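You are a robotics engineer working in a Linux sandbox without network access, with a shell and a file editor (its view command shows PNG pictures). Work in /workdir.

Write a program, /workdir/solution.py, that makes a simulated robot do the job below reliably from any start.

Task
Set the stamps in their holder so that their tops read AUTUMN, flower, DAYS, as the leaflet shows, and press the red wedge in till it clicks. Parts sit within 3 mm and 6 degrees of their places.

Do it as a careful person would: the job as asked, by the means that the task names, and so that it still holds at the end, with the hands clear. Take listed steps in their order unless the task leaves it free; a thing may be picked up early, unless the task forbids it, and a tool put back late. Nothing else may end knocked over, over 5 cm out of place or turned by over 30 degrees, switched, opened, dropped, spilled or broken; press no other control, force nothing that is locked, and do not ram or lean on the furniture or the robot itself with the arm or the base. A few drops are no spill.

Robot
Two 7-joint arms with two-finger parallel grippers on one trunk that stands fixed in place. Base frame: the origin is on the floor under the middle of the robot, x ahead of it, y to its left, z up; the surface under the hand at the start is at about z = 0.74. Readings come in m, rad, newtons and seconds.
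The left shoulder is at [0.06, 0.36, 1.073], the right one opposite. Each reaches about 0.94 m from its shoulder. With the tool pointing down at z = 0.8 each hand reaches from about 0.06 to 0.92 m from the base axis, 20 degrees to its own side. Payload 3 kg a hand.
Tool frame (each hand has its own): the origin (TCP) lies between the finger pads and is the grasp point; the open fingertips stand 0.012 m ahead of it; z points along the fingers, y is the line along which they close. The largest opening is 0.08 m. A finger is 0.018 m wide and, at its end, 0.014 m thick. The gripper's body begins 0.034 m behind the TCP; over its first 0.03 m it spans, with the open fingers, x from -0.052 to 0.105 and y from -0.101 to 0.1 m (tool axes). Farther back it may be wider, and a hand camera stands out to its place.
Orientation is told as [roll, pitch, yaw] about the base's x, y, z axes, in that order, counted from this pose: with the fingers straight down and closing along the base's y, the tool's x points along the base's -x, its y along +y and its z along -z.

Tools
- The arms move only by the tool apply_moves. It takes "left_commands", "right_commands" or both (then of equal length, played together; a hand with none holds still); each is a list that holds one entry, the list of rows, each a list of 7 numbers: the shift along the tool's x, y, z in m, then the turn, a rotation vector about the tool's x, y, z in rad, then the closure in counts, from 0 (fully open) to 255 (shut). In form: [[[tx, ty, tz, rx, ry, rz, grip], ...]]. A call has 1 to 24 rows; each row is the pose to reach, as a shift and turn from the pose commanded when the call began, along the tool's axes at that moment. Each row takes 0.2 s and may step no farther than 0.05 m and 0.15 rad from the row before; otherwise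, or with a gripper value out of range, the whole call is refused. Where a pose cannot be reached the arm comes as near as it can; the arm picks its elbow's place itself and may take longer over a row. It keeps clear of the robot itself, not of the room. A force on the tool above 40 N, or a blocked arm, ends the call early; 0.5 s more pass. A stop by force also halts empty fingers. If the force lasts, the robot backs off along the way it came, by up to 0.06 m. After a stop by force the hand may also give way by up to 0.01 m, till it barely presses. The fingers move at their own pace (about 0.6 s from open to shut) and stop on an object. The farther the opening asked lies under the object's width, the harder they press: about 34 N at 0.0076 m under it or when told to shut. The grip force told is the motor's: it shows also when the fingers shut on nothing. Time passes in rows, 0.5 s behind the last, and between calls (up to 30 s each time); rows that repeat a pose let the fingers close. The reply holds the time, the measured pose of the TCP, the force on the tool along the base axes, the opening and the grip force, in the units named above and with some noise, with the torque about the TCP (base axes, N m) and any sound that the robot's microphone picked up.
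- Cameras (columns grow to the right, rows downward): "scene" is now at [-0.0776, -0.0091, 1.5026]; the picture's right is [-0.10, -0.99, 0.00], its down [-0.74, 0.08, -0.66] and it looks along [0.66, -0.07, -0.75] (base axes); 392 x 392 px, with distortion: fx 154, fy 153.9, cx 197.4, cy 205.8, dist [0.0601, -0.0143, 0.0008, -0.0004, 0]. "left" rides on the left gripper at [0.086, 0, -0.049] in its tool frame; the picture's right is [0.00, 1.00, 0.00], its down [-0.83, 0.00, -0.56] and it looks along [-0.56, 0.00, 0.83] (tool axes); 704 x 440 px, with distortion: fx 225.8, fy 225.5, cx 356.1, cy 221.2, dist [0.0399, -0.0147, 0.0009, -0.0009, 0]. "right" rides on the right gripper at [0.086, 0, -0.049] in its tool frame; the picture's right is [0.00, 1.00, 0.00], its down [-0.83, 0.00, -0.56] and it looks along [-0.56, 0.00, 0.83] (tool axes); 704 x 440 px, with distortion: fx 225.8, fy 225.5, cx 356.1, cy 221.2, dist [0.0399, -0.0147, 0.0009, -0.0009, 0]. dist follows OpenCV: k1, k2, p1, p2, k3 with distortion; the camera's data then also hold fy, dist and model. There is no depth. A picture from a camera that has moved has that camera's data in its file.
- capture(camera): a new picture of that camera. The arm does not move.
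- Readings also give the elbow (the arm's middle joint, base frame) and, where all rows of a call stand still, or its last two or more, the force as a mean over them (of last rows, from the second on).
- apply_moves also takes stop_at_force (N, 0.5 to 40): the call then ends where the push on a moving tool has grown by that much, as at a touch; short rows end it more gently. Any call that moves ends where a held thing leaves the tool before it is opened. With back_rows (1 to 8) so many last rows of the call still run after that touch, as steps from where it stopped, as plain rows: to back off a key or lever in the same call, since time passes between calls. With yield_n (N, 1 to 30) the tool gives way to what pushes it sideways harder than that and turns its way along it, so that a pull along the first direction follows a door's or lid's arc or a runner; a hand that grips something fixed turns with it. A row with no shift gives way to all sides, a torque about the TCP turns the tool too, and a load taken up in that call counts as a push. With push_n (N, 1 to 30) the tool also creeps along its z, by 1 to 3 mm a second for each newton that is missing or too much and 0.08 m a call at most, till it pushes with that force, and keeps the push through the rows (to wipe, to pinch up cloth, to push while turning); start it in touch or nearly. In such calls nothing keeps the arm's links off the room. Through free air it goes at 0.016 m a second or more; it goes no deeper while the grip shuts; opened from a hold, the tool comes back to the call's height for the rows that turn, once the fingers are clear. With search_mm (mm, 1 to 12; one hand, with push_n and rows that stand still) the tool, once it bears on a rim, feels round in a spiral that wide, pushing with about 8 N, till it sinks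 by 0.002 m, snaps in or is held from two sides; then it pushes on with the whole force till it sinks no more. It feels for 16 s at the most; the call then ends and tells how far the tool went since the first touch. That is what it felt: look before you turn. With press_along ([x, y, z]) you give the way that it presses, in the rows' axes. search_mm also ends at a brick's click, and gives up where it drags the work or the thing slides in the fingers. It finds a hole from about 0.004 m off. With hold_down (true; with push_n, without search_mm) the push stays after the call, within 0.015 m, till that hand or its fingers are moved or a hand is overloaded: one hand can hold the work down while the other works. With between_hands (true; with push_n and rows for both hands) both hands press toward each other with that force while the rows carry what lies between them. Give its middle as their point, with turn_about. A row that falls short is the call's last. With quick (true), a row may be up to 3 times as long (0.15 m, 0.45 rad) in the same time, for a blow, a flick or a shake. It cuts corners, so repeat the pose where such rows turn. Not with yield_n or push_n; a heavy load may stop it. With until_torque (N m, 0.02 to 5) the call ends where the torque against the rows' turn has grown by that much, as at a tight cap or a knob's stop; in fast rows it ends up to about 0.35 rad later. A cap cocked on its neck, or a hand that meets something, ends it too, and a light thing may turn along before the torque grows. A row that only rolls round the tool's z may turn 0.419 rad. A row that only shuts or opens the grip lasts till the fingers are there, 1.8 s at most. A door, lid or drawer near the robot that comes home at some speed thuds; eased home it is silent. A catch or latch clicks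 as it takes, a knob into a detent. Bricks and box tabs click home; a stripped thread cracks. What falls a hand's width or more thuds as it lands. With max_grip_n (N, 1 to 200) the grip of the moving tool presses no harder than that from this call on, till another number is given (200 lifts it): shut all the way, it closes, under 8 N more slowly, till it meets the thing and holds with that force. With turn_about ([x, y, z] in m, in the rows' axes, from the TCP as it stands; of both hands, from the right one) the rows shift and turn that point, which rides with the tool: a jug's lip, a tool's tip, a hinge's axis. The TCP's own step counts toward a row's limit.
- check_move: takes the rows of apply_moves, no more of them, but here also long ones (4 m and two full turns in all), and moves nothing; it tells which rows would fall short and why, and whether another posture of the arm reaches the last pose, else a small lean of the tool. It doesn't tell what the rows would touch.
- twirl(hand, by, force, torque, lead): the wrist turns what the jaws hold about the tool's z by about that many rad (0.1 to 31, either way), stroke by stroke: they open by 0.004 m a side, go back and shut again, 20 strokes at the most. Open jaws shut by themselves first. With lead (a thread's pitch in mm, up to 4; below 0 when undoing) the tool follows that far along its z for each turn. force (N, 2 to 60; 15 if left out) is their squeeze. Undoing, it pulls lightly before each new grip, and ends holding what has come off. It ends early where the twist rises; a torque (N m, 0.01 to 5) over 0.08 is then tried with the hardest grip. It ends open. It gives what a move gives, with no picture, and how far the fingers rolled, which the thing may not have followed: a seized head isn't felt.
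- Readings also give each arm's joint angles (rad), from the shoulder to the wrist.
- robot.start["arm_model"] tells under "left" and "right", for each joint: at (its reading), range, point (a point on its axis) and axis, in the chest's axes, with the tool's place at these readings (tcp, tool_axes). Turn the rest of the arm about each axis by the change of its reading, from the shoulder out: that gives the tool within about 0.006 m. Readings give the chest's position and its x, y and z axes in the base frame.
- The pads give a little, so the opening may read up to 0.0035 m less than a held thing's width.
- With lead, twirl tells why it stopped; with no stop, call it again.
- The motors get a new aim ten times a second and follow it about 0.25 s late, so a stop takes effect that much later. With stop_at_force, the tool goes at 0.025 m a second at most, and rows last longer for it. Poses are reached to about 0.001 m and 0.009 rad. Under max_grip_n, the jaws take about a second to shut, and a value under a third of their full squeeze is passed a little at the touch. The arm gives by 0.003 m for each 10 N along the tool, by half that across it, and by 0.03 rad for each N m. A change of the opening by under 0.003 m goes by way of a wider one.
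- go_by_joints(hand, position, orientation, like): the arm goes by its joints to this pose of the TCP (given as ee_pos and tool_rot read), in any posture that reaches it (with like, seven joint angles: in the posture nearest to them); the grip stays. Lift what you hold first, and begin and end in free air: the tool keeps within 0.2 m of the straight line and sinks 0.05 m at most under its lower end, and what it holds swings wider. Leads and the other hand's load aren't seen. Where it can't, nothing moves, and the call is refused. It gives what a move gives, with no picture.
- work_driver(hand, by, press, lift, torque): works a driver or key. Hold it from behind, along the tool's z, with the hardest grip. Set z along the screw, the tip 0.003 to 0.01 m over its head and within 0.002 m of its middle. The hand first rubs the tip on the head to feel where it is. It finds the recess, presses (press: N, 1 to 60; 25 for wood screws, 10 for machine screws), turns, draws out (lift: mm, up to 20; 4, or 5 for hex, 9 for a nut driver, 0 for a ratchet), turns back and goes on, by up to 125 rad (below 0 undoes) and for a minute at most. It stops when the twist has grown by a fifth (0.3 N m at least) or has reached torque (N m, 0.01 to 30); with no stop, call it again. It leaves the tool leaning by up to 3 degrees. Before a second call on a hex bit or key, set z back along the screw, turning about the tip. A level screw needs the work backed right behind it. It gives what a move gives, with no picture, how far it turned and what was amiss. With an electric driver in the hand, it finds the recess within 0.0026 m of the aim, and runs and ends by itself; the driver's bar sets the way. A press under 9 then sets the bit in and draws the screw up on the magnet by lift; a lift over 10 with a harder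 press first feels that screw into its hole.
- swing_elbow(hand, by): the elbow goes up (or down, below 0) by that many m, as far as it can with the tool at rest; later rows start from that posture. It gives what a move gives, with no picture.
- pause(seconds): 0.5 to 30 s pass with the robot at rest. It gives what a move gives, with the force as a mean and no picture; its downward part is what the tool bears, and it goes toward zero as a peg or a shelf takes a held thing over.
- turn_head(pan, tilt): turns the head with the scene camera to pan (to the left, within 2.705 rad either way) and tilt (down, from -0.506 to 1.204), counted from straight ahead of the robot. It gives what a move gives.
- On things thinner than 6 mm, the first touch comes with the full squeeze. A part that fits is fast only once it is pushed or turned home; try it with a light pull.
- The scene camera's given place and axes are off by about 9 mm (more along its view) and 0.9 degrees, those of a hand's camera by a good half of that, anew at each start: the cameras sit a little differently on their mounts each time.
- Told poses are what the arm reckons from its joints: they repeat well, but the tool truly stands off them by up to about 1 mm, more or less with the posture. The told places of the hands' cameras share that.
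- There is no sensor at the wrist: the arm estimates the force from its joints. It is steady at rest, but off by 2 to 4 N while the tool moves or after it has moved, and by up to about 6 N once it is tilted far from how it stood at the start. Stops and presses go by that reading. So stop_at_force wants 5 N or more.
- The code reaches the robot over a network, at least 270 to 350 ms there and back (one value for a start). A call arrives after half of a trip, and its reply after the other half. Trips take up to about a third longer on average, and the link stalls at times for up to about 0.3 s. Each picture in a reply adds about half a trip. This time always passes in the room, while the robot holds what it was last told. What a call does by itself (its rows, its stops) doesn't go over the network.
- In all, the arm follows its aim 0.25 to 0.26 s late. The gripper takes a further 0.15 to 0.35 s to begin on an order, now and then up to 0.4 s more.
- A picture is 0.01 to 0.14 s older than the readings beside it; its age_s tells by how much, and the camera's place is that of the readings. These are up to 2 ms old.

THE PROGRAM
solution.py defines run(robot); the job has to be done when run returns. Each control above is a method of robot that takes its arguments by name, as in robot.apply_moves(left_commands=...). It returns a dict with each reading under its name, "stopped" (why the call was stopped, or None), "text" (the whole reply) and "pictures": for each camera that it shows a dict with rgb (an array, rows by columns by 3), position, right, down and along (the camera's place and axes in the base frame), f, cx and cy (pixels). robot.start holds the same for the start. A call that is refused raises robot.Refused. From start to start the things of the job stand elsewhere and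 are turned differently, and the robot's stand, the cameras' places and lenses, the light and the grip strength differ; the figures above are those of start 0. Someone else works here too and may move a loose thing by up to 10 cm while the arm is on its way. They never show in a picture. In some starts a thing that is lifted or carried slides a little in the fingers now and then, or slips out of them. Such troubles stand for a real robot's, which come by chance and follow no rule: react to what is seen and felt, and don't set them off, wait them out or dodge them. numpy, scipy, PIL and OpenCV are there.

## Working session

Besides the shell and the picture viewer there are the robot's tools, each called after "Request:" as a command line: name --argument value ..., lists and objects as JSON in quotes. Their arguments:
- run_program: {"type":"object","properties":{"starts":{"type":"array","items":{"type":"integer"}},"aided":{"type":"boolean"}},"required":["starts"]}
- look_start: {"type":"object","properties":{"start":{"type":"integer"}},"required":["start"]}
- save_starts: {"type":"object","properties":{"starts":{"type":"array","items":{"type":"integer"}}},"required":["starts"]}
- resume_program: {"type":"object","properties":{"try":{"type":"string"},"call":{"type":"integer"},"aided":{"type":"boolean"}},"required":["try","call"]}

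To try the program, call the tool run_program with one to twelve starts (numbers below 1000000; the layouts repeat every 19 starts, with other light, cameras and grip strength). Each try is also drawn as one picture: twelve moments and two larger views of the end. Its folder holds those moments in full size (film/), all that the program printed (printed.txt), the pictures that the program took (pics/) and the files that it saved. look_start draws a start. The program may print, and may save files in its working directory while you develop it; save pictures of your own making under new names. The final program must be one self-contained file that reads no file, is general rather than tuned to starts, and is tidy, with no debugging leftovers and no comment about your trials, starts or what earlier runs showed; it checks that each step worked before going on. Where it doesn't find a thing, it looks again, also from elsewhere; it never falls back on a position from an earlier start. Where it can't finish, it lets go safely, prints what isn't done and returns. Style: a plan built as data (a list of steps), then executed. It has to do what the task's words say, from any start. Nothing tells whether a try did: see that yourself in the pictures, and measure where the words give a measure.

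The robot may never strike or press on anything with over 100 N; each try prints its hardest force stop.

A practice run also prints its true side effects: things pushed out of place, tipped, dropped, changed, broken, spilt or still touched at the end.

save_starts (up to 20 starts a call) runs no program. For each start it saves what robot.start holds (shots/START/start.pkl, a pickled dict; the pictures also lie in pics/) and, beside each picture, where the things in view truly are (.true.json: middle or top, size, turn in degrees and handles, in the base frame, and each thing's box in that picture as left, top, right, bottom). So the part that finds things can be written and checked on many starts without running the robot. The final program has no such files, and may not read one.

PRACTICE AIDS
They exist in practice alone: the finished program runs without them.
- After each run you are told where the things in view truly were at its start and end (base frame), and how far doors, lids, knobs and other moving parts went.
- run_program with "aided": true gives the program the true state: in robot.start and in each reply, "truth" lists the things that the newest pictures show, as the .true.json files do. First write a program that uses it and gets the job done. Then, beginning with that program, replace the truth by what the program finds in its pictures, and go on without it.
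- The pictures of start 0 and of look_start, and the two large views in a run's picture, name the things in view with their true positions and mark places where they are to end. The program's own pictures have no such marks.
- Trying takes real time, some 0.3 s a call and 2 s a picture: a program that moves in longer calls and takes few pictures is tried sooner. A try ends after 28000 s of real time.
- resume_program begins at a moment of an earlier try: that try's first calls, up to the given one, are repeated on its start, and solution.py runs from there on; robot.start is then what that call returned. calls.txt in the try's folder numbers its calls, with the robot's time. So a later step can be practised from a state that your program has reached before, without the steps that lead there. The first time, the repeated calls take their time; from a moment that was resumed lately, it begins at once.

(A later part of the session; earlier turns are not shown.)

```bash
cd /workdir && cat src/c_arm.py src/d_plan.py
```

```text
# ------------------------------------------------------------------ the arms

SIDES = {"left": 1, "right": -1}
TOOL_DOWN = np.diag([-1.0, 1.0, -1.0])
FULL_OPENING = 0.08
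CAMERA_IN_TOOL = np.array([0.086, 0.0, -0.049])
TIP_AHEAD, FINGER_HALF_WIDTH = 0.012, 0.009
UPPER_ARM, FOREARM, ARM_SPAN = 0.327, 0.393, 0.719
WRIST_BEHIND, WRIST_ASIDE = 0.207, 0.088
# The underside of the hand as (half its width along tool y, outline in tool x and z).
HAND_SHELL = [(0.102, [(-0.032, -0.09), (-0.028, -0.05), (-0.02, -0.034), (0.02, -0.034), (0.028, -0.05),
                       (0.032, -0.09)]),
              (0.050, [(-0.054, -0.085), (-0.054, -0.046), (-0.032, -0.046)]),
              (0.066, [(0.03, -0.07), (0.094, -0.048), (0.102, -0.054), (0.113, -0.073)])]


def shell_points():
    rows = []
    for half_width, outline in HAND_SHELL:
        for a, b in zip(outline, outline[1:]):
            for x, z in np.linspace(a, b, int(np.hypot(*np.subtract(a, b)) / 0.012) + 2):
                rows += [(x, y, z) for y in np.linspace(-half_width, half_width, int(half_width / 0.006))]
    return np.unique(np.round(rows, 4), axis=0)


SHELL_POINTS = shell_points()
FINGER_GRID = grid((-1, 1), (-FINGER_HALF_WIDTH, 0, FINGER_HALF_WIDTH), (0, 0.5, 1), np.linspace(TIP_AHEAD, -0.034, 8))


def finger_points(opening):
    """Points on one finger and then the other, in the tool's frame. They thicken toward the hand."""
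    side, x, across, z = FINGER_GRID.T
    return np.column_stack([x, side * (opening / 2 + across * (0.014 + 0.26 * (TIP_AHEAD - z))), z])


@dataclass
class Pose:
    """A pose of the TCP in which the fingers close along a level line. Tilt is about that line."""
    point: np.ndarray
    yaw: float
    tilt: float

    @property
    def axes(self):
        cy, sy, ct, st = np.cos(self.yaw), np.sin(self.yaw), np.cos(self.tilt), np.sin(self.tilt)
        return np.array([[-cy * ct, -sy, -cy * st], [-sy * ct, cy, -sy * st], [st, 0.0, -ct]])

    def shifted(self, shift):
        return replace(self, point=self.point + shift)

    def at_height(self, z):
        return replace(self, point=np.r_[self.point[:2], z])

    def toward(self, other, share):
        return Pose(self.point + share * (other.point - self.point), self.yaw + share * (other.yaw - self.yaw),
                    self.tilt + share * (other.tilt - self.tilt))

    def to_base(self, points):
        return self.point + points @ self.axes.T


class Arm:
    """Moves one arm through poses given in the base frame."""

    def __init__(self, robot, name):
        self.robot, self.name, self.side = robot, name, SIDES[name]
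        self.shoulder = np.array(robot.start["chest position"]) + [0.06, 0.36 * self.side, 0.0]
        self.rest = Pose(np.array([0.35, 0.5 * self.side, 1.0]), 0.0, 0.0)
        self.load = np.zeros((0, 3))        # the corners of what it carries, in the tool's frame
        self.sounds = []
        self.read(robot.start)
        self.grip = round(255 * max(1 - self.width / FULL_OPENING, 0))
        self.aim_point, self.aim_axes, self.yaw = self.point, self.axes, 0.0
        self.yaw = self.pose.yaw

    def read(self, reply):
        self.point = np.array(reply[f"{self.name}_ee_pos"])
        self.axes = Rotation.from_euler("xyz", reply[f"{self.name}_tool_rot"]).as_matrix() @ TOOL_DOWN
        self.width = reply[f"{self.name}_width"]
        self.sounds += [reply["heard"]] if reply.get("heard") else []

    @property
    def pose(self):
        """The pose last commanded, its yaw counted on from the one before."""
        yaw = self.yaw + wrap(heading(self.aim_axes[:, 1]) - np.pi / 2 - self.yaw)
        return Pose(self.aim_point, yaw, np.arctan2(self.aim_axes[2, 0], -self.aim_axes[2, 2]))

    # Where the arm gets to, and what room it takes.

    def easiest_yaw(self, point):
        return heading(point - self.shoulder) - self.side * np.pi / 4

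    def pose_for(self, point, yaw, tilt):
        """That pose with its yaw counted so that it lies within the last joint's range."""
        return Pose(point, self.easiest_yaw(point) + wrap(yaw - self.easiest_yaw(point)), tilt)

    def wrist(self, pose):
        """The middle of the wrist and the elbow, with the elbow up."""
        along = pose.axes[:, 2]
        wrist = behind = pose.point - WRIST_BEHIND * along
        for _ in range(2):
            span = np.linalg.norm(wrist - self.shoulder)
            out = (wrist - self.shoulder) / span
            ahead = min((span ** 2 + UPPER_ARM ** 2 - FOREARM ** 2) / (2 * span), UPPER_ARM)
            elbow = self.shoulder + ahead * out + np.sqrt(UPPER_ARM ** 2 - ahead ** 2) * (UP - out[2] * out)
            aside = behind - elbow - (behind - elbow) @ along * along
            wrist = behind - WRIST_ASIDE * aside / np.linalg.norm(aside)
        return wrist, elbow

    def span(self, pose):
        return np.linalg.norm(self.wrist(pose)[0] - self.shoulder)

    def strain(self, pose):
        """A cost that grows toward the arm's limits and is infinite past them."""
        span, twist = self.span(pose), abs(pose.yaw - self.easiest_yaw(pose.point))
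        if span > ARM_SPAN - 0.006 or twist > 2.6:
            return np.inf
        return (max(span - 0.66, 0) / 0.04) ** 2 + (max(twist - 1.8, 0) / 0.6) ** 2

    def body(self, pose):
        """The hand and the wrist as balls: their middles and radii."""
        wrist, elbow = self.wrist(pose)
        points = [pose.to_base(SHELL_POINTS), pose.to_base(np.outer([-0.12, -0.17, -0.22, -0.26], UP)),
                  wrist + np.outer([0.0, 0.2, 0.4], elbow - wrist)]
        return np.vstack(points), np.repeat([0.002, 0.055, 0.075], [len(group) for group in points])

    # Moving.

    def rows(self, poses):
        return [[*map(float, self.aim_axes.T @ (pose.point - self.aim_point)),
                 *map(float, Rotation.from_matrix(self.aim_axes.T @ pose.axes).as_rotvec()), self.grip]
                for pose in poses]

    def follow(self, poses, step=0.044, **options):
        """Goes through the poses in short rows. Returns why it was stopped, or None."""
        path = []
        for a, b in zip([self.pose, *poses], poses):
            count = max(np.linalg.norm(b.point - a.point) / step, np.hypot(b.yaw - a.yaw, b.tilt - a.tilt) / 0.135, 1)
            path += [a.toward(b, share) for share in np.linspace(0, 1, int(np.ceil(count)) + 1)[1:]]
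        for first in range(0, len(path), 20):
            rows = path[first:first + 20]
            reply = self.robot.apply_moves(**{f"{self.name}_commands": [self.rows(rows)]}, **options)
            self.read(reply)
            goal = rows[-1]
            trust = 1.0 if reply["stopped"] or np.linalg.norm(goal.point - self.point) > 0.004 else 0.3
            self.aim_point = goal.point + trust * (self.point - goal.point)
            self.aim_axes = goal.axes @ Rotation.from_rotvec(
                trust * Rotation.from_matrix(goal.axes.T @ self.axes).as_rotvec()).as_matrix()
            self.yaw = goal.yaw
            self.yaw = self.pose.yaw
            if reply["stopped"]:
                return reply["stopped"]
        return None

    def move(self, *poses):
        """A move through free air, which has to arrive."""
        stopped = self.follow(poses)
        if stopped or np.linalg.norm(self.point - poses[-1].point) > 0.005:
            raise Mishap(stopped or f"the {self.name} arm fell short")

    def feel(self, pose, force):
        """A slow move that ends at a touch. Returns whether it ended early."""
        return self.follow([pose], step=0.005, stop_at_force=force) is not None

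    def set_opening(self, width):
        grip = round(255 * (1 - width / FULL_OPENING))
        if grip != self.grip:
            self.grip = grip
            self.follow([self.pose])

    def can_follow(self, poses):
        """Asks the robot whether the arm gets through these poses from where it is."""
        path = [a.toward(b, share) for a, b in zip([self.pose, *poses], poses)
                for share in np.linspace(0, 1, int(abs(b.yaw - a.yaw) / 1.2) + 2)[1:]]
        reply = self.robot.check_move(**{f"{self.name}_commands": [self.rows(path)]})
        return not any("would fall short" in key and value for key, value in reply.items())

    def picture(self):
        """A picture from the hand, with the bodies that block its sight."""
        bodies = [*np.split(finger_points(self.width), 2), self.load]
        hidden = [self.point + body @ self.axes.T for body in bodies if len(body)]
        return self.name, self.robot.capture(camera=self.name)["pictures"][self.name], hidden


# ------------------------------------------------------------------ choosing grips and ways

SKYLINE = np.array([[0, 0, 0, 9, 9, 0.80]])     # a block over everything that stands on the bench
MILD = [-30, -25, -20, -10, 0, 10, 20, 25, 30]  # tilts in degrees for a plain grip
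STEEP = [-35, -30, 35, 40, 45, 50]              # tilts in degrees for a grip that is to tip a part up
INSERT_GAP = 0.006                              # a stamp is lowered this far from its neighbour


@dataclass
class Transfer:
    """One pick and one put: `part` is gripped at `pick`, let go at `put` and then rests as `result`."""
    arm: Arm
    part: Part
    pick: Pose
    width: float
    opening: float
    cost: float
    put: Pose = None
    result: Part = None

    @property
    def load(self):
        return (self.part.corners - self.pick.point) @ self.pick.axes

    def ending_at(self, result):
        """The same grip with the part taken to the upright place `result`."""
        motion = result.axes @ self.part.axes.T
        point = result.centre + motion @ (self.pick.point - self.part.centre)
        put = self.arm.pose_for(point, self.pick.yaw + heading(motion[:, 0]), self.pick.tilt)
        return replace(self, put=put, result=result)


def cheapest_first(options):
    """Yields transfers by their cost. Options are (least cost, function that works out the transfer)."""
    queue = [(bound, number, finish) for number, (bound, finish) in enumerate(options)]
    heapq.heapify(queue)
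    while queue and np.isfinite(queue[0][0]):
        _, number, item = heapq.heappop(queue)
        if isinstance(item, Transfer):
            yield item
        else:
            transfer = item()
            heapq.heappush(queue, (transfer.cost, number, transfer))


def finger_depth(tilt):
    """How far the fingers' lowest corner is under the TCP."""
    return TIP_AHEAD * np.cos(tilt) + FINGER_HALF_WIDTH * abs(np.sin(tilt))


class Planner:
    """Finds grips, resting places and ways that are within reach and clear of everything."""

    def __init__(self, bench, arms):
        self.bench, self.arms = bench, arms
        self.failed = []        # poses at which a try went wrong

    def risk(self, arm, pose, opening, blocks):
        """The cost of having the hand at that pose; infinite if it can't be there."""
        strain = arm.strain(pose)
        if np.isinf(strain):
            return strain
        blocks = blocks[np.hypot(*(blocks[:, :2] - pose.point[:2]).T) - np.hypot(*blocks[:, 3:5].T) < 0.14 + 0.2 * abs(pose.tilt)]
        fingers = self.bench.clearances(pose.to_base(finger_points(opening)), 0, blocks)
        gaps = np.r_[fingers, self.bench.clearances(*arm.body(pose), blocks) * 0.7]
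        if gaps.min() < 0.0018:
            return np.inf
        repeats = sum(np.linalg.norm(other.point - pose.point) < 0.015 and abs(wrap(other.yaw - pose.yaw)) < 0.3
                      and abs(other.tilt - pose.tilt) < 0.15 for other in self.failed)
        return strain + (np.maximum(1 - gaps / 0.009, 0) ** 2).sum() * 4 + 2 * repeats

    @staticmethod
    def effort(arm, pose):
        return 0.1 * abs(pose.yaw - arm.pose.yaw) + np.linalg.norm(pose.point - arm.pose.point)

    @staticmethod
    def grip_points(part, axis, pose, tipping):
        """Where on the part the TCP may go with the hand turned as in `pose`, each with a cost."""
        if part.uprightness:
            shift = 0.0
            if part.uprightness == 1 and axis == 1:
                # The fingers keep off the side that comes to stand against the stamp before.
                lean = pose.axes[:, 2] @ part.axes[:, 0]
                shift = 0.001 - part.size[0] / 2 + max(FINGER_HALF_WIDTH * np.cos(pose.tilt) - TIP_AHEAD * lean,
                                                       (FINGER_HALF_WIDTH + 0.002 * lean) / np.cos(pose.tilt))
            return [(0.0, part.top - 0.002 * UP + shift * part.axes[:, 0])]
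        middle = np.r_[part.centre[:2], part.centre[2] - part.half_height + finger_depth(pose.tilt) + 0.003]
        if tipping:
            from_the_top = pose.axes[:, 2] @ part.axes[:, 2] < 0
            return [(0.0, middle + (HEIGHT / 2 - 0.005) * part.axes[:, 2])] * int(from_the_top)
        aside = np.cross(UP, part.axes[:, axis]) * (0.005 if axis == 2 else 0.012)
        return [(0.0, middle), (0.5, middle + aside), (0.5, middle - aside)]

    def grips(self, part, axes, tilts, blocks, tipping=False):
        """The ways to take a part with the fingers closing along one of these of its axes, best first."""
        found = []
        level_axes = [axis for axis in axes if abs(part.axes[2, axis]) < 0.5]
        for arm, axis, sign, tilt in itertools.product(self.arms, level_axes, (1, -1), np.radians(tilts)):
            turned = arm.pose_for(part.centre, heading(sign * part.axes[:, axis]) - np.pi / 2, tilt)
            for cost, point in self.grip_points(part, axis, turned, tipping):
                pose, width = replace(turned, point=point), part.size[axis]
                risk, opening = self.risk(arm, pose, width + 0.014, blocks), width + 0.014
                if risk > 0.7:
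                    risk, opening = min((risk, opening), (self.risk(arm, pose, width + 0.007, blocks) + 0.7, width + 0.007))
                cost += risk + self.effort(arm, pose) + (0 if tipping else (tilt / 0.45) ** 2)
                found += [Transfer(arm, part, pose, width, opening, cost)] if np.isfinite(cost) else []
        return sorted(found, key=lambda transfer: transfer.cost)

    def grip_cost(self, part, axes, blocks):
        return min((grip.cost for grip in self.grips(part, axes, MILD, blocks)), default=np.inf)

    def obstacle(self, part, place, movable):
        """The one of the movable parts that keeps the fingers from `part` or from its place, if any."""
        for target, axes, allowance in ((place, [1], 2.5), (part, [0, 1, 2], 6.0)):
            for other in sorted(movable, key=lambda other: other.distance(target.centre)):
                if other is not part and other.distance(target.centre) < 0.06:
                    cleared = self.grip_cost(target, axes, self.bench.blocks(part, other))
                    if self.grip_cost(target, axes, self.bench.blocks(part)) > cleared + allowance:
                        return other
        return None

    def with_put_cost(self, transfer, blocks):
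        """Adds the cost of turning the hand and of letting go."""
        turning = 0.1 * abs(transfer.put.yaw - transfer.pick.yaw)
        risk = self.risk(transfer.arm, transfer.put, transfer.width + 0.009, blocks)
        return replace(transfer, cost=transfer.cost + turning + risk)

    def to_holder(self, part, place, blocks):
        """The transfers that take a standing part straight to its place."""
        flips = (0, np.pi) if part.name in REVERSIBLE else (0,)
        grips = [grip for flip in flips if part.uprightness == 1 and part.name == place.name
                 for grip in self.grips(replace(part, axes=part.axes @ turn(UP, flip)), [1], MILD, blocks)]
        return cheapest_first([(grip.cost, lambda grip=grip: self.with_put_cost(grip.ending_at(place), blocks))
                               for grip in grips])

    def free_spots(self, blocks):
        """Empty places on the board or the table before it, with a cost: best where both arms reach."""
        spots = []
        for x, y in grid(np.arange(-0.3, 0.301, 0.03), np.arange(-0.26, 0.021, 0.02)):
            point = self.bench.spot(x, y, 0)
            levels = self.bench.levels(point)
            point[2] = levels[-1]
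            room = np.maximum(*block_gaps(blocks[blocks[:, 5] > point[2] + 0.001], point[None])[:2]).min()
            inset = min(BOARD[2] - abs(x), BOARD[3] - abs(y))
            if levels in ([TABLE_Z], [BOARD_Z]) and room > 0.033 and abs(inset) > 0.02:
                far = max(np.linalg.norm((point - arm.shoulder)[:2]) for arm in self.arms)
                spots.append((8 * max(far - 0.70, 0) + 30 * max(0.06 - room, 0) + 0.5 * (inset < 0), point))
        return sorted(spots, key=lambda spot: spot[0])[:40]

    def to_free_spot(self, grips, blocks, uprightness):
        """The transfers that leave a part on a free spot, tipped over if need be to rest like that."""
        def finish(grip, point, cost, yaw, tip, lean):
            put = grip.arm.pose_for(point, yaw, grip.pick.tilt + tip - np.sign(tip) * lean)
            corners = grip.load @ put.axes.T
            put = put.shifted(-np.r_[corners.mean(0)[:2], min(corners[:, 2].min(), -finger_depth(put.tilt) - 0.003)])
            result = Part(grip.part.name, point, Pose(point, yaw, grip.pick.tilt + tip).axes
                          @ grip.pick.axes.T @ grip.part.axes)
            result.centre = point + UP * result.half_height
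            return self.with_put_cost(replace(grip, put=put, result=result, cost=cost), blocks)

        options, spots = [], self.free_spots(blocks)
        for grip in grips[:12]:
            for tip in (0, np.pi / 2, -np.pi / 2):
                axes = replace(grip.pick, tilt=grip.pick.tilt + tip).axes @ grip.pick.axes.T @ grip.part.axes
                if round(axes[2, 2]) != uprightness:
                    continue
                # A stamp that is let go leaning a little rights itself; the narrow wedge doesn't.
                for lean in np.radians([0, 5, 10] if tip and grip.part.name != WEDGE else [0]):
                    if not -0.8 < grip.pick.tilt + tip - np.sign(tip) * lean < 1.06:
                        continue
                    for (cost, point), yaw in itertools.product(spots, np.radians(range(0, 360, 30))):
                        given = (grip, point, grip.cost + cost + 8 * lean, yaw, tip, lean)
                        options.append((given[2] + 0.3 + bool(tip), lambda given=given: finish(*given)))
        return cheapest_first(options)

    def forward(self, part, place, blocks):
        """The transfers that make headway: a standing part goes to the holder, any other is tipped up."""
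        if part.uprightness == 1:
            return self.to_holder(part, place, blocks)
        return self.to_free_spot(self.grips(part, [0, 1], STEEP, blocks, True), blocks, part.uprightness + 1)

    def transfers(self, part, place):
        """What may be done next with a part, the best first. Without a `place` it is just put aside.

        Where going forward is awkward or can't be done, it is first moved to a spot from which it can.
        """
        blocks = self.bench.blocks(part)
        ranked, fair = [], 5.0
        if place:
            ranked = [(transfer.cost, transfer) for transfer in itertools.islice(self.forward(part, place, blocks), 10)]
            fair = min(self.grip_cost(place, [1], blocks), 15) + 2.5 if part.uprightness == 1 else fair
            yield from (transfer for cost, transfer in ranked if cost < fair)
            ranked = [(cost, transfer) for cost, transfer in ranked if cost >= fair]
        moves = self.to_free_spot(self.grips(part, [0, 1, 2], MILD, blocks), blocks, part.uprightness)
        good = 0
        for transfer in itertools.islice(moves, 0, 160, 2):
            if not place:
                onward = [0.0]
            elif part.uprightness == 1:
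                onward = [then.cost for then in itertools.islice(self.to_holder(transfer.result, place, blocks), 1)]
            else:
                onward = [then.cost + 2 for then in self.grips(transfer.result, [0, 1], STEEP, blocks, True)]
            ranked.append((transfer.cost + min(onward, default=30) + 1.5, transfer))
            good += min(onward, default=30) < fair + 1
            if good == 4:
                break
        yield from (transfer for _, transfer in sorted(ranked, key=lambda entry: entry[0]))

    def route(self, arm, goal):
        """Up, across just high enough to clear everything, and down to `goal`."""
        start = arm.pose
        furthest = max(arm.span(start), arm.span(goal), 0.69)
        count = int(max(np.linalg.norm(goal.point - start.point) / 0.036,
                        np.hypot(goal.yaw - start.yaw, goal.tilt - start.tilt) / 0.134)) + 2
        tool = np.vstack([finger_points(arm.width), arm.load])
        for z in np.arange(0.82, 1.1, 0.008):
            a, b = (pose.at_height(max(z, pose.point[2])) for pose in (start, goal))
            across = [a.toward(b, share) for share in np.linspace(0, 1, count)]
            inward = [(arm.shoulder - pose.point) * [1, 1, 0] for pose in across]
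            across = [pose.shifted(way / np.linalg.norm(way) * max(arm.span(pose) - furthest, 0))
                      for pose, way in zip(across[1:-1], inward[1:-1])]
            if all(min(self.bench.clearances(*arm.body(pose), SKYLINE).min(),
                       self.bench.clearances(pose.to_base(tool), 0, SKYLINE).min()) > 0.01 for pose in [a, *across, b]):
                rise, sink = a.point[2] - start.point[2] > 0.002, b.point[2] - goal.point[2] > 0.002
                return [a, a] * int(rise) + across + [b, b] * int(sink) + [goal]
        raise Stuck("there is no clear way for the hand")

    @staticmethod
    def hover(pose):
        """The pose straight over `pose` from which the camera has a good look at the place."""
        return pose.shifted(UP * max(0.052, 0.105 - (pose.axes @ CAMERA_IN_TOOL)[2]))

    def viewpoints(self, part, bearings):
        """One arm, and for it poses that put its camera on these sides of the part, as far as it can."""
        plans = []
        for arm in self.arms:
            poses, total = [], 0.0
            for bearing in bearings:
                options = []
                for tilt, back in itertools.product((0.0, -0.3, 0.3), (0.015, -0.025)):
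                    point = np.r_[part.centre[:2] + back * np.array([np.cos(bearing), np.sin(bearing)]),
                                  0.83 + 0.1 * max(-tilt, 0)]
                    pose = arm.pose_for(point, bearing + np.pi, tilt)
                    options.append((self.risk(arm, pose, arm.width, SKYLINE) + abs(tilt) + (back < 0), pose))
                cost, pose = min(options, key=lambda option: option[0])
                poses += [pose] if cost < 5 else []
                total += min(cost, 5)
            poses.sort(key=lambda pose: pose.yaw)
            if poses:
                poses = min(poses, poses[::-1], key=lambda order: self.effort(arm, order[0]))
                plans.append((total + self.effort(arm, poses[0]), arm, poses))
        if not plans:
            raise Stuck(f"the {part.name} is out of reach")
        return min(plans, key=lambda plan: plan[0])[1:]
```

```bash
cd /workdir && cat src/e_job.py; cat dev/wrap.py dev/mk.py
```

```text
# ------------------------------------------------------------------ the job

# Camera poses for the left hand, mirrored for the right: ahead of and beside the board's middle,
# height, yaw, tilt. The second set looks from elsewhere and takes in the table round the board.
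SURVEYS = [[(-0.18, 0.30, 0.99, 0.0, 0.35), (-0.02, 0.30, 0.98, 0.0, 0.1), (-0.03, 0.07, 0.97, 0.0, 0.0),
            (-0.16, 0.08, 0.98, 0.0, 0.6), (-0.02, 0.22, 0.91, -1.57, 0.0), (0.03, 0.16, 0.92, -2.95, 0.0)],
           [(-0.03, 0.43, 0.97, 0.0, 0.2), (-0.24, 0.40, 0.97, 0.0, 0.5), (-0.28, 0.14, 0.97, 0.0, 0.5),
            (-0.10, 0.17, 0.95, 0.0, 0.3), (-0.07, 0.02, 0.93, 0.0, 0.0), (0.04, 0.30, 0.93, -1.57, 0.0),
            (0.02, 0.10, 0.93, -2.6, 0.0)]]
TOUCH_N = 7


class Job:
    """The steps of the plan and what they have found out so far."""

    def __init__(self, robot):
        self.robot = robot
        self.arms = [Arm(robot, name) for name in SIDES]
        self.labels = Labels()
        self.bench = self.planner = self.mounts = None
        self.done = []          # the stamps that stand in their places, from the first on

    # Looking.

    def travel(self, arm, goal):
        """Takes an arm to a pose, with the other one out of its way."""
        for other in self.arms:
            if other is not arm and np.linalg.norm(other.point - other.rest.point) > 0.02:
                other.move(*self.planner.route(other, other.rest))
        arm.move(*self.planner.route(arm, goal))

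    def view(self, arm):
        hand, picture, hidden = arm.picture()
        return View(picture, self.mounts[hand], hidden)

    def look(self, arm):
        view = self.view(arm)
        self.labels.update(self.bench, [view])
        return view

    def find_holder(self):
        holder = spot_holder([View(picture) for picture in self.robot.start["pictures"].values()])
        for pan, tilt in ((0.0, 0.85), (0.4, 0.8), (-0.4, 0.8)):
            if holder is None:
                for arm in self.arms:
                    arm.move(arm.rest.at_height(1.1))
                self.robot.turn_head(pan=pan, tilt=tilt)
                holder = spot_holder([View(self.robot.capture(camera="scene")["pictures"]["scene"])])
        if holder is None:
            raise Stuck("the holder isn't in sight")
        self.bench = Bench(holder)
        self.planner = Planner(self.bench, self.arms)

    def survey_pictures(self, poses):
        pictures, middle = [], self.bench.spot(0, 0, 0)
        for arm in self.arms:
            arm.set_opening(FULL_OPENING)
            for ahead, beside, z, yaw, tilt in poses:
                pose = Pose(middle + [ahead, arm.side * beside, z], arm.side * yaw, tilt)
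                pose = pose.shifted(-pose.axes @ CAMERA_IN_TOOL)
                if arm.span(pose) < ARM_SPAN - 0.006:
                    self.travel(arm, pose)
                    pictures.append(arm.picture())
        return pictures

    def first_survey(self):
        """Calibrates the hand cameras, measures the holder and finds the parts."""
        bench, pictures = self.bench, []
        for poses in SURVEYS:
            pictures += self.survey_pictures(poses)
            views = [View(picture, hidden=hidden) for _, picture, hidden in pictures]
            bench.board = bench.holder = OUTLINES[HOLDER].fit(views, bench.holder, 0.03, (-0.05, 0, 0.05))[1]
            self.mounts = calibrate(self.labels, bench, pictures)
            if self.mounts:
                break
        else:
            raise Stuck("too few stamps are in sight to calibrate the cameras")
        views = [View(picture, self.mounts[hand], hidden) for hand, picture, hidden in pictures]
        score, holder = OUTLINES[HOLDER].fit(views, bench.holder, 0.006)
        ends = holder.top + np.outer([TRIANGLE_X, -TRIANGLE_X], holder.axes[:, 0])
        redness = [max(view.sample(view.red, end[None])[0] * view.sees(end[None])[0] for view in views) for end in ends]
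        if score < 0.2 or redness[0] < redness[1]:
            raise Stuck("the holder isn't where it was seen, with its mark at the right")
        bench.board = bench.holder = holder
        self.take_stock(views)

    def take_stock(self, views):
        self.bench.parts = list(self.done)
        self.labels.update(self.bench, views)
        find_blocks(self.bench, views, WEDGE)
        find_blocks(self.bench, views, UNREAD)

    def candidate(self, place):
        """The part to work on for that place. A missing stamp may be one whose label doesn't show."""
        for poses in (None, *SURVEYS):
            if poses:
                pictures = self.survey_pictures(poses)
                self.take_stock([View(picture, self.mounts[hand], hidden) for hand, picture, hidden in pictures])
            for name in [place.name] + [UNREAD] * (place.name != WEDGE):
                parts = [part for part in self.bench.parts if part.name == name and part not in self.done]
                if parts:
                    return min(parts, key=lambda part: part.distance(place.centre))
        raise Stuck(f"the {place.name} can't be found")

    def inspect(self, part):
        """Looks at a part without a known label from all sides, to see how it rests and where its foot is."""
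        bearing = part.block()[2]
        arm, poses = self.planner.viewpoints(part, bearing + np.arange(4) * np.pi / 2)
        views = []
        for pose in poses:
            self.travel(arm, pose)
            views.append(self.view(arm))
        self.labels.update(self.bench, views)
        if part not in self.bench.parts:
            return None
        self.bench.parts.remove(part)
        score, part = fit_block(self.bench, views, part.name, part.centre)
        if score < 0.27:
            return None
        part = tell_ends(views, part)[1]
        if part.name == UNREAD and part.uprightness == 1:
            return None
        self.bench.add(part)
        return part

    def refit_holder(self, view):
        """Corrects the holder's place across its slot by a close picture."""
        holder = self.bench.holder

        def score(shifts):
            return OUTLINES[HOLDER].score([view], holder.centre + shifts * holder.axes[:, 1],
                                          np.tile(holder.axes, (len(shifts), 1, 1)))

        shift, value = climb(score, [0.0], [0.7 * MM], 3)
        if value > 0.15 and abs(shift[0]) < 0.003:
            self.bench.holder = replace(holder, centre=holder.centre + shift * holder.axes[:, 1])

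    # Handling.

    def place(self, index):
        """Where the part of that number goes: next to the stamp before it, as that was last seen."""
        place = self.bench.place(index)
        if index:
            along = place.axes[:, 0]
            off = (self.done[index - 1].centre - self.bench.place(index - 1).centre) @ along
            place.centre = place.centre + np.clip(off, -0.002, 0.002) * along
        return place

    def choose(self, part, place):
        """The best transfer that the arm itself confirms it can make."""
        for transfer in itertools.islice(self.planner.transfers(part, place), 20):
            over_pick, over_put = (self.planner.hover(pose) for pose in (transfer.pick, transfer.put))
            if transfer.arm.can_follow([over_pick, transfer.pick, over_pick]) and transfer.arm.can_follow(
                    [over_put, transfer.put]):
                return transfer
            self.planner.failed += [transfer.pick, transfer.put]
        raise Stuck(f"there is no safe way to move the {part.name}")

    def approach(self, part, place):
        """Hovers over the part until a fresh picture bears the chosen transfer out. None if it is gone."""
        for _ in range(4):
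            transfer = self.choose(part, place)
            arm, hover = transfer.arm, self.planner.hover(transfer.pick)
            if (abs(arm.pose.yaw - hover.yaw) < 0.1 and abs(arm.pose.tilt - hover.tilt) < 0.3
                    and np.linalg.norm((arm.point - hover.point)[:2]) < 0.008 and self.looked_at is part):
                return transfer
            arm.set_opening(transfer.opening)
            self.travel(arm, hover)
            view, self.looked_at = self.look(arm), part
            if part.name not in GLYPHS and view.shows(part.centre, 0.01, 1.2 * MM):
                if OUTLINES[part.name].fit([view], part)[0] < 0.2:
                    self.bench.parts = [other for other in self.bench.parts if other is not part]
            if part not in self.bench.parts:
                return None
        return transfer

    def pick(self, transfer):
        arm = transfer.arm
        arm.set_opening(transfer.opening)
        arm.move(transfer.pick.at_height(arm.pose.point[2]))
        blocked = arm.feel(transfer.pick, TOUCH_N)
        if not blocked:
            arm.set_opening(0.0)
        if blocked or abs(arm.width - (transfer.width - 0.001)) > 0.002:
            self.planner.failed.append(transfer.pick)
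            raise Mishap(f"no grip on the {transfer.part.name}")
        arm.load = transfer.load

    def check_grip(self, transfer):
        if transfer.arm.width < transfer.width - 0.004:
            raise Mishap(f"the {transfer.part.name} slipped out of the fingers")

    def let_go(self, transfer):
        arm = transfer.arm
        arm.set_opening(transfer.width + 0.009)
        arm.load = np.zeros((0, 3))
        arm.move(self.planner.hover(arm.pose))

    def set_down(self, transfer):
        arm = transfer.arm
        arm.feel(transfer.put.shifted(-0.006 * UP), TOUCH_N)
        self.check_grip(transfer)
        if arm.point[2] > transfer.put.point[2] + 0.012:
            self.planner.failed.append(transfer.put)
            raise Mishap("the spot to set the part down isn't free")
        self.let_go(transfer)
        self.bench.add(transfer.result)

    def insert(self, transfer, index):
        """Lowers the part into the slot. A stamp is then slid up to its neighbour, the wedge pressed home."""
        arm, is_wedge = transfer.arm, transfer.part.name == WEDGE
        self.refit_holder(self.look(arm))
        transfer = transfer.ending_at(self.place(index))
        along, across = transfer.result.axes.T[:2]
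        for aside in (0.0, 0.0015, -0.0015):
            entry = transfer.put.shifted(aside * across + (0 if is_wedge else INSERT_GAP) * along)
            arm.move(entry.at_height(arm.pose.point[2]))
            arm.sounds.clear()
            arm.feel(entry.shifted(-0.007 * UP), 14 if is_wedge else TOUCH_N)
            self.check_grip(transfer)
            if arm.point[2] < entry.point[2] + 0.010:
                break
            arm.move(arm.pose.shifted(0.012 * UP))
        else:
            self.planner.failed.append(transfer.put)
            raise Mishap(f"the {transfer.part.name} doesn't go into the slot")
        if is_wedge:
            self.clicked = bool(arm.sounds)
        else:
            arm.feel(arm.pose.shifted(0.0007 * UP - (INSERT_GAP + 0.006) * along), TOUCH_N)
        self.let_go(transfer)
        self.bench.add(transfer.result)
        self.look(arm)

    def recover(self, transfer):
        """After a mishap: puts back what is still held, and lifts the open hand clear."""
        arm = transfer.arm
        if len(arm.load) and arm.width > transfer.width - 0.004:
            self.travel(arm, self.planner.hover(transfer.pick))
            arm.feel(transfer.pick.shifted(-0.004 * UP), TOUCH_N)
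            self.bench.add(transfer.part)
        self.let_go(transfer)
        self.look(arm)

    def advance(self, index):
        """Takes one part one transfer nearer to the place of that number."""
        place = self.place(index)
        part = self.candidate(place)
        movable = [other for other in self.bench.parts if other not in self.done and other.name in [*ROW, WEDGE, UNREAD]]
        obstacle = self.planner.obstacle(part, place, movable)
        if obstacle:
            part, place = obstacle, None
        part = part if part.name in GLYPHS else self.inspect(part)
        self.looked_at = None
        transfer = part and self.approach(part, place)
        if not transfer:
            return
        try:
            self.pick(transfer)
            self.bench.parts.remove(part)
            into_slot = transfer.result is place
            self.travel(transfer.arm, self.planner.hover(transfer.put))
            self.check_grip(transfer)
            if into_slot:
                self.insert(transfer, index)
            else:
                self.set_down(transfer)
                if transfer.result.name == UNREAD and transfer.result.uprightness == 1:
                    self.inspect(transfer.result)
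        except Mishap as mishap:
            print(f"Trying again: {mishap}")
            self.recover(transfer)

    # The steps.

    def seated(self, index):
        """The stamp that was last seen standing properly at that place, if any."""
        place = self.bench.place(index)
        stamp = self.bench.nearest(place.centre, [place.name], 0.004)
        if stamp is None or abs(stamp.centre[2] - place.centre[2]) > 0.002:
            return None
        straight = stamp.axes[:, 0] @ place.axes[:, 0]
        return stamp if (abs(straight) if stamp.name in REVERSIBLE | {"S"} else straight) > 0.995 else None

    def set_stamp(self, index):
        for _ in range(12):
            self.advance(index)
            if self.seated(index):
                self.done.append(self.seated(index))
                return
        raise Stuck(f"the {ROW[index]} won't stay in its place")

    def set_wedge(self):
        self.clicked = False
        for _ in range(12):
            self.advance(len(ROW))
            if self.clicked:
                return
        raise Stuck("the wedge hasn't clicked")

    def clear_hands(self):
        for arm in self.arms:
            self.travel(arm, arm.rest)


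@dataclass
class Step:
    title: str
    action: callable
    arguments: tuple = ()


PLAN = [Step("find the holder", Job.find_holder),
        Step("survey the bench", Job.first_survey),
        *[Step(f"set stamp {index + 1}, {name}", Job.set_stamp, (index,)) for index, name in enumerate(ROW)],
        Step("press the wedge in", Job.set_wedge),
        Step("take the hands clear", Job.clear_hands)]


def run(robot):
    job = Job(robot)
    for number, step in enumerate(PLAN):
        try:
            step.action(job, *step.arguments)
        except (Stuck, Mishap, robot.Refused) as trouble:
            print(f"Stopped: {trouble}. Not done: {'; '.join(left.title for left in PLAN[number:])}.")
            return
    print("The stamps are set and the wedge has clicked.")


# ---- development recorder
import pickle as _pk, traceback as _tb, time as _tm
_LOG = open("log.txt", "w"); _REC = []; _S = {"n": 0, "pic": 0, "truth": None, "clock": 0}
def _r(x, k=1000, d=1): return np.round(np.array(x, float) * k, d).tolist()
def _log(*a): _LOG.write(" ".join(map(str, a)) + "\n"); _LOG.flush()
def _nm(t): return "wedge" if "wedge" in t else "flower" if "flower" in t else "holder" if "holder" in t else t[7].upper()
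def _d(p):
    s = f"{p.name} {_r(p.centre)} yaw {np.degrees(heading(p.axes[:, 0])):.0f} up {p.uprightness}"
    T = [t for t in _S["truth"] or [] if ("stamp" in t["name"] or "wedge" in t["name"]) and (("holder" in t["name"]) == (p.name == HOLDER))]
    if T:
        t = min(T, key=lambda t: np.linalg.norm(t["centre"] - p.centre))
        s += f" [true {_nm(t['name'])} err {_r(p.centre - t['centre'])} yaw {t['yaw']} tilt {t['tilt']}]"
    return s
class _Rec:
    def __init__(s, r): s.r = r; s.start = r.start; s.Refused = r.Refused; _REC.append(("start", {}, s.strip(r.start)))
    def strip(s, rep):
        rep = dict(rep)
        if rep.get("truth"): _S["truth"] = rep["truth"]
        rep["pictures"] = {c: {k: v for k, v in p.items() if k != "rgb"} for c, p in (rep.get("pictures") or {}).items()}
        return rep
    def __getattr__(s, m):
        def call(**kw):
            rep = getattr(s.r, m)(**kw); _S["n"] += 1; _REC.append((m, kw, s.strip(rep)))
            if m == "apply_moves":
                h = "left" if "left_commands" in kw else "right"; rows = kw[h + "_commands"][0]
                ex = {k: str(v)[:90] for k, v in rep.items() if v and not k.startswith(("left_", "right_", "chest", "head", "truth", "text", "pictures", "clock", "stopped in", "stops so")) and "joints allow" not in k}
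                if "as was asked" in (rep["stopped"] or ""): ex["stopped"] = "touch"
                _log(f"    #{_S['n']} {rep['clock']:.0f}s {h[0]} n{len(rows)}{' F' if 'stop_at_force' in kw else ''} p{_r(rep[h+'_ee_pos'])} r{_r(rep[h+'_tool_rot'], 57.3, 0)} f{rep[h+'_ft_force']} w{rep[h+'_width']*1000:.1f} q4,7={rep[h+'_joint angles'][3]},{rep[h+'_joint angles'][6]}", ex or "")
            elif m == "capture": _S["pic"] += 1; _log(f"    #{_S['n']} pic {_S['pic']} {kw}")
            elif any("would fall short" in k for k in rep): _log(f"    #{_S['n']} CHECK", rep["text"][:200])
            return rep
        return call
def _trace(cls, name, after=None, before=None):
    f = getattr(cls, name)
    def g(self, *a, **k):
        if before: _log(before(self, *a))
        try: out = f(self, *a, **k)
        except Mishap as e: _log("  MISHAP in", name, e); raise
        if after: _log(after(self, out, *a))
        return out
    setattr(cls, name, g)
def _t(t): return f"{t.arm.name} pick {_r(t.pick.point)} {np.degrees(t.pick.yaw):.0f}/{np.degrees(t.pick.tilt):.0f} put {_r(t.put.point)} {np.degrees(t.put.yaw):.0f}/{np.degrees(t.put.tilt):.0f} w{t.width} cost {t.cost:.1f}"
_trace(Job, "advance", before=lambda s, i: f"ADVANCE {i} {(ROW + [WEDGE])[i]}")
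_trace(Job, "choose", after=lambda s, t, p, pl: f"  choose {_d(p)} -> {'SLOT' if t.result is pl else 'spot'} {_t(t)}")
_trace(Job, "inspect", after=lambda s, o, p: f"  inspected {p.name} -> {o and _d(o)}")
_trace(Job, "take_stock", after=lambda s, o, v: "STOCK " + _d(s.bench.holder) + "\n" + "\n".join("   " + _d(p) for p in s.bench.parts))
_trace(Job, "refit_holder", after=lambda s, o, *v: "  holder " + _d(s.bench.holder))
_trace(Job, "seated", after=lambda s, o, i: f"  seated {i}: {o and _d(o)}")
_run = run
def run(robot):
    t0 = _tm.time()
    try: _run(_Rec(robot))
    except Exception: _log(_tb.format_exc()); print(_tb.format_exc()[-600:])
    _log("END real", round(_tm.time() - t0), "cpu", round(_tm.process_time())); _pk.dump(_REC, open("rec.pkl", "wb"))
import glob,sys
src=''.join(open(f).read() for f in sorted(glob.glob('/workdir/src/*.py')))
open('/workdir/dev/sol.py','w').write(src)
if len(sys.argv)>1: open('/workdir/solution.py','w').write(src+(open('/workdir/dev/wrap.py').read() if sys.argv[1]=='dev' else ''))
```

```bash
cd /workdir && ls runs | tail -8; grep -v "^    #" runs/007_start18/log.txt | cut -c1-220 | head -90; ls runs/007_start18 runs/007_start18/pics | head -30
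```

```text
006_start0
006_start14
006_start3
006_start7
007_start0
007_start1
007_start18
007_start7
STOCK holder [805.8, 30.7, 768.5] yaw -90 up 1 [true holder err [0.8, 0.7, 0.5] yaw -90.0 tilt 0]
   S [605.0, 60.9, 776.0] yaw 43 up 1 [true S err [0.0, 0.9, 0.0] yaw 43.0 tilt 0]
   U [764.2, -205.1, 776.0] yaw 80 up 1 [true U err [-0.8, 0.9, 0.0] yaw 81.0 tilt 0]
   N [688.3, 326.2, 776.0] yaw 91 up 1 [true N err [0.3, 1.2, 0.0] yaw -89.0 tilt 0]
   E [685.3, 290.8, 776.0] yaw -98 up 1 [true N err [-2.7, -34.2, 0.0] yaw -89.0 tilt 0]
   M [683.7, -34.6, 776.0] yaw -160 up 1 [true M err [-0.3, 0.4, 0.0] yaw -159.0 tilt 0]
   T [593.7, -6.3, 776.0] yaw 159 up 1 [true T err [-0.3, 0.7, 0.0] yaw 159.0 tilt 0]
   R [739.2, -119.2, 776.0] yaw -81 up 1 [true R err [-0.8, 0.8, 0.0] yaw -81.0 tilt 0]
   A [855.9, 51.1, 776.0] yaw -17 up 1 [true A err [-0.1, 1.1, 0.0] yaw -17.0 tilt 0]
   Y [607.4, -58.2, 776.0] yaw -3 up 1 [true Y err [-0.6, 0.8, 0.0] yaw -2.0 tilt 0]
   U [672.2, 55.9, 776.0] yaw 46 up 1 [true U err [0.2, 0.9, 0.0] yaw 46.0 tilt 0]
   O [630.6, 180.7, 776.0] yaw -102 up 1 [true O err [0.6, 0.7, 0.0] yaw -104.0 tilt 0]
   A [809.3, 287.2, 776.0] yaw -15 up 1 [true A err [0.3, 1.2, 0.0] yaw -15.0 tilt 0]
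   D [649.6, -56.3, 776.0] yaw -178 up 1 [true D err [-0.4, 0.7, 0.0] yaw -178.0 tilt 0]
   wedge [785.6, -276.6, 776.0] yaw 140 up 1 [true wedge err [-0.4, 0.4, 0.0] yaw -38.0 tilt 0]
   unread stamp [688.2, -382.2, 749.0] yaw 142 up 0 [true flower err [0.2, -0.2, 0.0] yaw 134.0 tilt 90]
ADVANCE 0 A
  choose A [855.9, 51.1, 776.0] yaw -17 up 1 [true A err [-0.1, 1.1, 0.0] yaw -17.0 tilt 0] -> SLOT left pick [858.6, 50.2, 792.0] -17/-25 put [806.2, 125.2, 796.0] -90/-25 w0.022 cost 7.6
  choose A [858.2, 51.7, 776.0] yaw -18 up 1 [true A err [2.2, 1.7, 0.0] yaw -17.0 tilt 0] -> SLOT left pick [861.0, 50.8, 792.0] -18/-25 put [806.2, 125.2, 796.0] -90/-25 w0.022 cost 7.0
  holder holder [806.3, 30.6, 768.5] yaw -90 up 1 [true holder err [1.3, 0.6, 0.5] yaw -90.0 tilt 0]
  seated 0: A [806.8, 128.5, 780.0] yaw -89 up 1 [true A err [1.8, 0.5, 0.0] yaw -90.0 tilt 0]
  seated 0: A [806.8, 128.5, 780.0] yaw -89 up 1 [true A err [1.8, 0.5, 0.0] yaw -90.0 tilt 0]
ADVANCE 1 U
  choose U [672.2, 55.9, 776.0] yaw 46 up 1 [true U err [0.2, 0.9, 0.0] yaw 46.0 tilt 0] -> SLOT left pick [672.9, 56.6, 792.0] 46/0 put [806.6, 109.5, 796.0] -90/0 w0.022 cost 4.6
  choose U [673.1, 56.7, 776.0] yaw 47 up 1 [true U err [1.1, 1.7, 0.0] yaw 46.0 tilt 0] -> SLOT left pick [673.8, 57.5, 792.0] 47/0 put [806.6, 109.5, 796.0] -90/0 w0.022 cost 4.2
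  holder holder [806.1, 30.6, 768.5] yaw -90 up 1 [true holder err [1.1, -0.4, 0.5] yaw -90.0 tilt 0]
  seated 1: U [807.1, 110.3, 780.0] yaw -91 up 1 [true U err [1.1, 0.3, 0.0] yaw -90.0 tilt 0]
  seated 1: U [807.1, 110.3, 780.0] yaw -91 up 1 [true U err [1.1, 0.3, 0.0] yaw -90.0 tilt 0]
ADVANCE 2 T
  choose T [593.7, -6.3, 776.0] yaw 159 up 1 [true T err [-0.3, 0.7, 0.0] yaw 159.0 tilt 0] -> SLOT left pick [592.7, -5.9, 792.0] -201/0 put [806.4, 91.4, 796.0] -90/0 w0.022 cost 5.2
  choose T [594.4, -6.0, 776.0] yaw 158 up 1 [true T err [0.4, 1.0, 0.0] yaw 159.0 tilt 0] -> SLOT left pick [593.4, -5.6, 792.0] -202/0 put [806.4, 91.4, 796.0] -90/0 w0.022 cost 4.9
  holder holder [806.5, 30.6, 768.5] yaw -90 up 1 [true holder err [1.5, -0.4, 0.5] yaw -90.0 tilt 0]
  seated 2: T [806.3, 91.9, 780.0] yaw -89 up 1 [true T err [1.3, -0.1, 0.0] yaw -90.0 tilt 0]
  seated 2: T [806.3, 91.9, 780.0] yaw -89 up 1 [true T err [1.3, -0.1, 0.0] yaw -90.0 tilt 0]
ADVANCE 3 U
  choose U [764.2, -205.1, 776.0] yaw 80 up 1 [true U err [-0.8, 0.9, 0.0] yaw 81.0 tilt 0] -> spot right pick [764.2, -205.1, 792.0] -10/0 put [588.1, -148.5, 792.0] 120/0 w0.018 cost 1.1
  choose U [764.6, -205.2, 776.0] yaw 80 up 1 [true U err [-0.4, 0.8, 0.0] yaw 81.0 tilt 0] -> spot right pick [764.6, -205.2, 792.0] -10/0 put [588.1, -148.5, 792.0] 120/0 w0.018 cost 0.5
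  seated 3: None
ADVANCE 3 U
  choose U [588.1, -148.5, 776.0] yaw -150 up 1 [true U err [-0.9, 0.5, 0.0] yaw -149.0 tilt 0] -> spot right pick [588.1, -148.5, 792.0] 120/0 put [588.1, -148.5, 792.0] 120/0 w0.018 cost 0.3
  choose U [588.2, -148.1, 776.0] yaw -149 up 1 [true U err [-0.8, 0.9, 0.0] yaw -149.0 tilt 0] -> spot right pick [588.2, -148.1, 792.0] 121/0 put [588.1, -148.5, 792.0] 180/0 w0.018 cost 0.5
  seated 3: None
ADVANCE 3 U
  choose U [588.1, -148.5, 776.0] yaw -90 up 1 [true U err [-0.9, -0.5, 0.0] yaw -90.0 tilt 0] -> spot right pick [588.1, -148.5, 792.0] 180/0 put [588.1, -148.5, 792.0] 150/0 w0.018 cost 0.5
  choose U [588.5, -147.8, 776.0] yaw -90 up 1 [true U err [-0.5, 0.2, 0.0] yaw -90.0 tilt 0] -> spot right pick [588.5, -148.8, 792.0] 90/0 put [588.9, -149.0, 792.0] 150/0 w0.022 cost 0.6
  seated 3: None
ADVANCE 3 U
  inspected unread stamp -> unread stamp [687.6, -382.2, 749.0] yaw -37 up 0 [true flower err [-0.4, -0.2, 0.0] yaw 134.0 tilt 90]
  choose unread stamp [687.6, -382.2, 749.0] yaw -37 up 0 [true flower err [-0.4, -0.2, 0.0] yaw 134.0 tilt 90] -> spot right pick [687.6, -382.2, 755.0] -37/0 put [588.1, -148.5, 773.0] -30/0 w0.022 cost 4.1
  choose unread stamp [687.6, -382.2, 749.0] yaw -37 up 0 [true flower err [-0.4, -0.2, 0.0] yaw 134.0 tilt 90] -> spot right pick [698.0, -390.0, 758.0] -37/40 put [580.3, -148.5, 790.4] 0/-45 w0.022 cost 3.4
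  choose unread stamp [687.6, -382.2, 749.0] yaw -37 up 0 [true flower err [-0.4, -0.2, 0.0] yaw 134.0 tilt 90] -> spot right pick [698.0, -390.0, 758.0] -37/40 put [580.3, -148.5, 790.4] 0/-45 w0.022 cost 3.4
  seated 3: None
ADVANCE 3 U
  inspected unread stamp -> unread stamp [687.0, -382.8, 749.0] yaw -38 up 0 [true flower err [-0.0, 0.2, 0.0] yaw -37.0 tilt 90]
  choose unread stamp [687.0, -382.8, 749.0] yaw -38 up 0 [true flower err [-0.0, 0.2, 0.0] yaw -37.0 tilt 90] -> spot right pick [687.0, -382.8, 755.0] 142/0 put [588.1, -148.5, 773.0] 120/0 w0.022 cost 3.9
  choose unread stamp [687.0, -382.8, 749.0] yaw -38 up 0 [true flower err [-0.0, 0.2, 0.0] yaw -37.0 tilt 90] -> spot right pick [687.0, -382.8, 755.0] 142/0 put [588.1, -148.5, 773.0] 120/0 w0.022 cost 3.9
  seated 3: None
ADVANCE 3 U
  inspected unread stamp -> unread stamp [687.0, -383.0, 749.0] yaw -41 up 0 [true flower err [-0.0, -0.0, 0.0] yaw -39.0 tilt 90]
  choose unread stamp [687.0, -383.0, 749.0] yaw -41 up 0 [true flower err [-0.0, -0.0, 0.0] yaw -39.0 tilt 90] -> spot right pick [687.0, -383.0, 755.0] -41/0 put [588.0, -178.5, 773.0] -30/0 w0.022 cost 4.1
  choose unread stamp [687.0, -383.0, 749.0] yaw -41 up 0 [true flower err [-0.0, -0.0, 0.0] yaw -39.0 tilt 90] -> spot right pick [687.0, -383.0, 755.0] 49/0 put [588.1, -148.5, 773.0] 60/0 w0.036 cost 4.1
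  choose unread stamp [687.0, -383.0, 749.0] yaw -41 up 0 [true flower err [-0.0, -0.0, 0.0] yaw -39.0 tilt 90] -> spot right pick [687.0, -383.0, 755.0] 49/0 put [588.1, -148.5, 773.0] 60/0 w0.036 cost 3.9
  seated 3: None
ADVANCE 3 U
  inspected unread stamp -> unread stamp [686.8, -383.4, 749.0] yaw -40 up 0 [true flower err [-0.2, 0.6, 0.0] yaw -39.0 tilt 90]
  choose unread stamp [686.8, -383.4, 749.0] yaw -40 up 0 [true flower err [-0.2, 0.6, 0.0] yaw -39.0 tilt 90] -> spot right pick [686.8, -383.4, 755.0] -40/0 put [588.1, -148.5, 773.0] -30/0 w0.022 cost 4.1
  choose unread stamp [686.8, -383.4, 749.0] yaw -40 up 0 [true flower err [-0.2, 0.6, 0.0] yaw -39.0 tilt 90] -> spot right pick [686.8, -383.4, 755.0] -40/0 put [588.1, -148.5, 773.0] -30/0 w0.022 cost 4.1
  seated 3: None
ADVANCE 3 U
  inspected unread stamp -> unread stamp [687.4, -383.8, 749.0] yaw -41 up 0 [true flower err [0.4, 0.2, 0.0] yaw -40.0 tilt 90]
  choose unread stamp [687.4, -383.8, 749.0] yaw -41 up 0 [true flower err [0.4, 0.2, 0.0] yaw -40.0 tilt 90] -> spot right pick [687.4, -383.8, 755.0] 139/0 put [588.1, -148.5, 773.0] 90/0 w0.022 cost 4.0
  choose unread stamp [687.4, -383.8, 749.0] yaw -41 up 0 [true flower err [0.4, 0.2, 0.0] yaw -40.0 tilt 90] -> spot right pick [687.4, -383.8, 755.0] 139/0 put [588.1, -148.5, 773.0] 90/0 w0.022 cost 4.0
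  seated 3: None
ADVANCE 3 U
  inspected unread stamp -> unread stamp [686.6, -383.4, 749.0] yaw -40 up 0 [true flower err [-0.4, -0.4, 0.0] yaw -40.0 tilt 90]
  choose unread stamp [686.6, -383.4, 749.0] yaw -40 up 0 [true flower err [-0.4, -0.4, 0.0] yaw -40.0 tilt 90] -> spot right pick [686.6, -383.4, 755.0] -40/0 put [588.0, -178.5, 773.0] -30/0 w0.022 cost 4.1
  choose unread stamp [686.6, -383.4, 749.0] yaw -40 up 0 [true flower err [-0.4, -0.4, 0.0] yaw -40.0 tilt 90] -> spot right pick [686.6, -383.4, 755.0] -40/0 put [588.0, -178.5, 773.0] -30/0 w0.022 cost 4.1
  seated 3: None
ADVANCE 3 U
  inspected unread stamp -> unread stamp [687.2, -383.8, 749.0] yaw -40 up 0 [true flower err [0.2, 0.2, 0.0] yaw -40.0 tilt 90]
  choose unread stamp [687.2, -383.8, 749.0] yaw -40 up 0 [true flower err [0.2, 0.2, 0.0] yaw -40.0 tilt 90] -> spot right pick [687.2, -383.8, 755.0] 140/0 put [588.0, -178.5, 773.0] 150/0 w0.022 cost 4.1
  choose unread stamp [687.2, -383.8, 749.0] yaw -40 up 0 [true flower err [0.2, 0.2, 0.0] yaw -40.0 tilt 90] -> spot right pick [687.2, -383.8, 755.0] 140/0 put [588.0, -178.5, 773.0] 150/0 w0.022 cost 4.1
  seated 3: None
ADVANCE 3 U
  inspected unread stamp -> unread stamp [687.6, -383.6, 749.0] yaw -39 up 0 [true flower err [-0.4, 0.4, 0.0] yaw -40.0 tilt 90]
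  choose unread stamp [687.6, -383.6, 749.0] yaw -39 up 0 [true flower err [-0.4, 0.4, 0.0] yaw -40.0 tilt 90] -> spot right pick [687.6, -383.6, 755.0] 51/0 put [588.1, -148.5, 773.0] 30/0 w0.036 cost 4.1
  choose unread stamp [687.6, -383.6, 749.0] yaw -39 up 0 [true flower err [-0.4, 0.4, 0.0] yaw -40.0 tilt 90] -> spot right pick [687.6, -383.6, 755.0] 51/0 put [588.1, -148.5, 773.0] 30/0 w0.036 cost 3.9
  seated 3: None
ADVANCE 3 U
  inspected unread stamp -> unread stamp [687.4, -384.0, 749.0] yaw -38 up 0 [true flower err [-0.6, -0.0, 0.0] yaw -40.0 tilt 90]
runs/007_start18:
calls.txt
film
film.png
log.txt
pics
printed.txt
rec.pkl
solution.py

runs/007_start18/pics:
000_left.json
000_left.png
000_right.json
000_right.png
000_scene.json
000_scene.png
004_left.json
004_left.png
006_left.json
006_left.png
008_left.json
008_left.png
011_left.json
011_left.png
014_left.json
014_left.png
016_left.json
016_left.png
022_right.json
```

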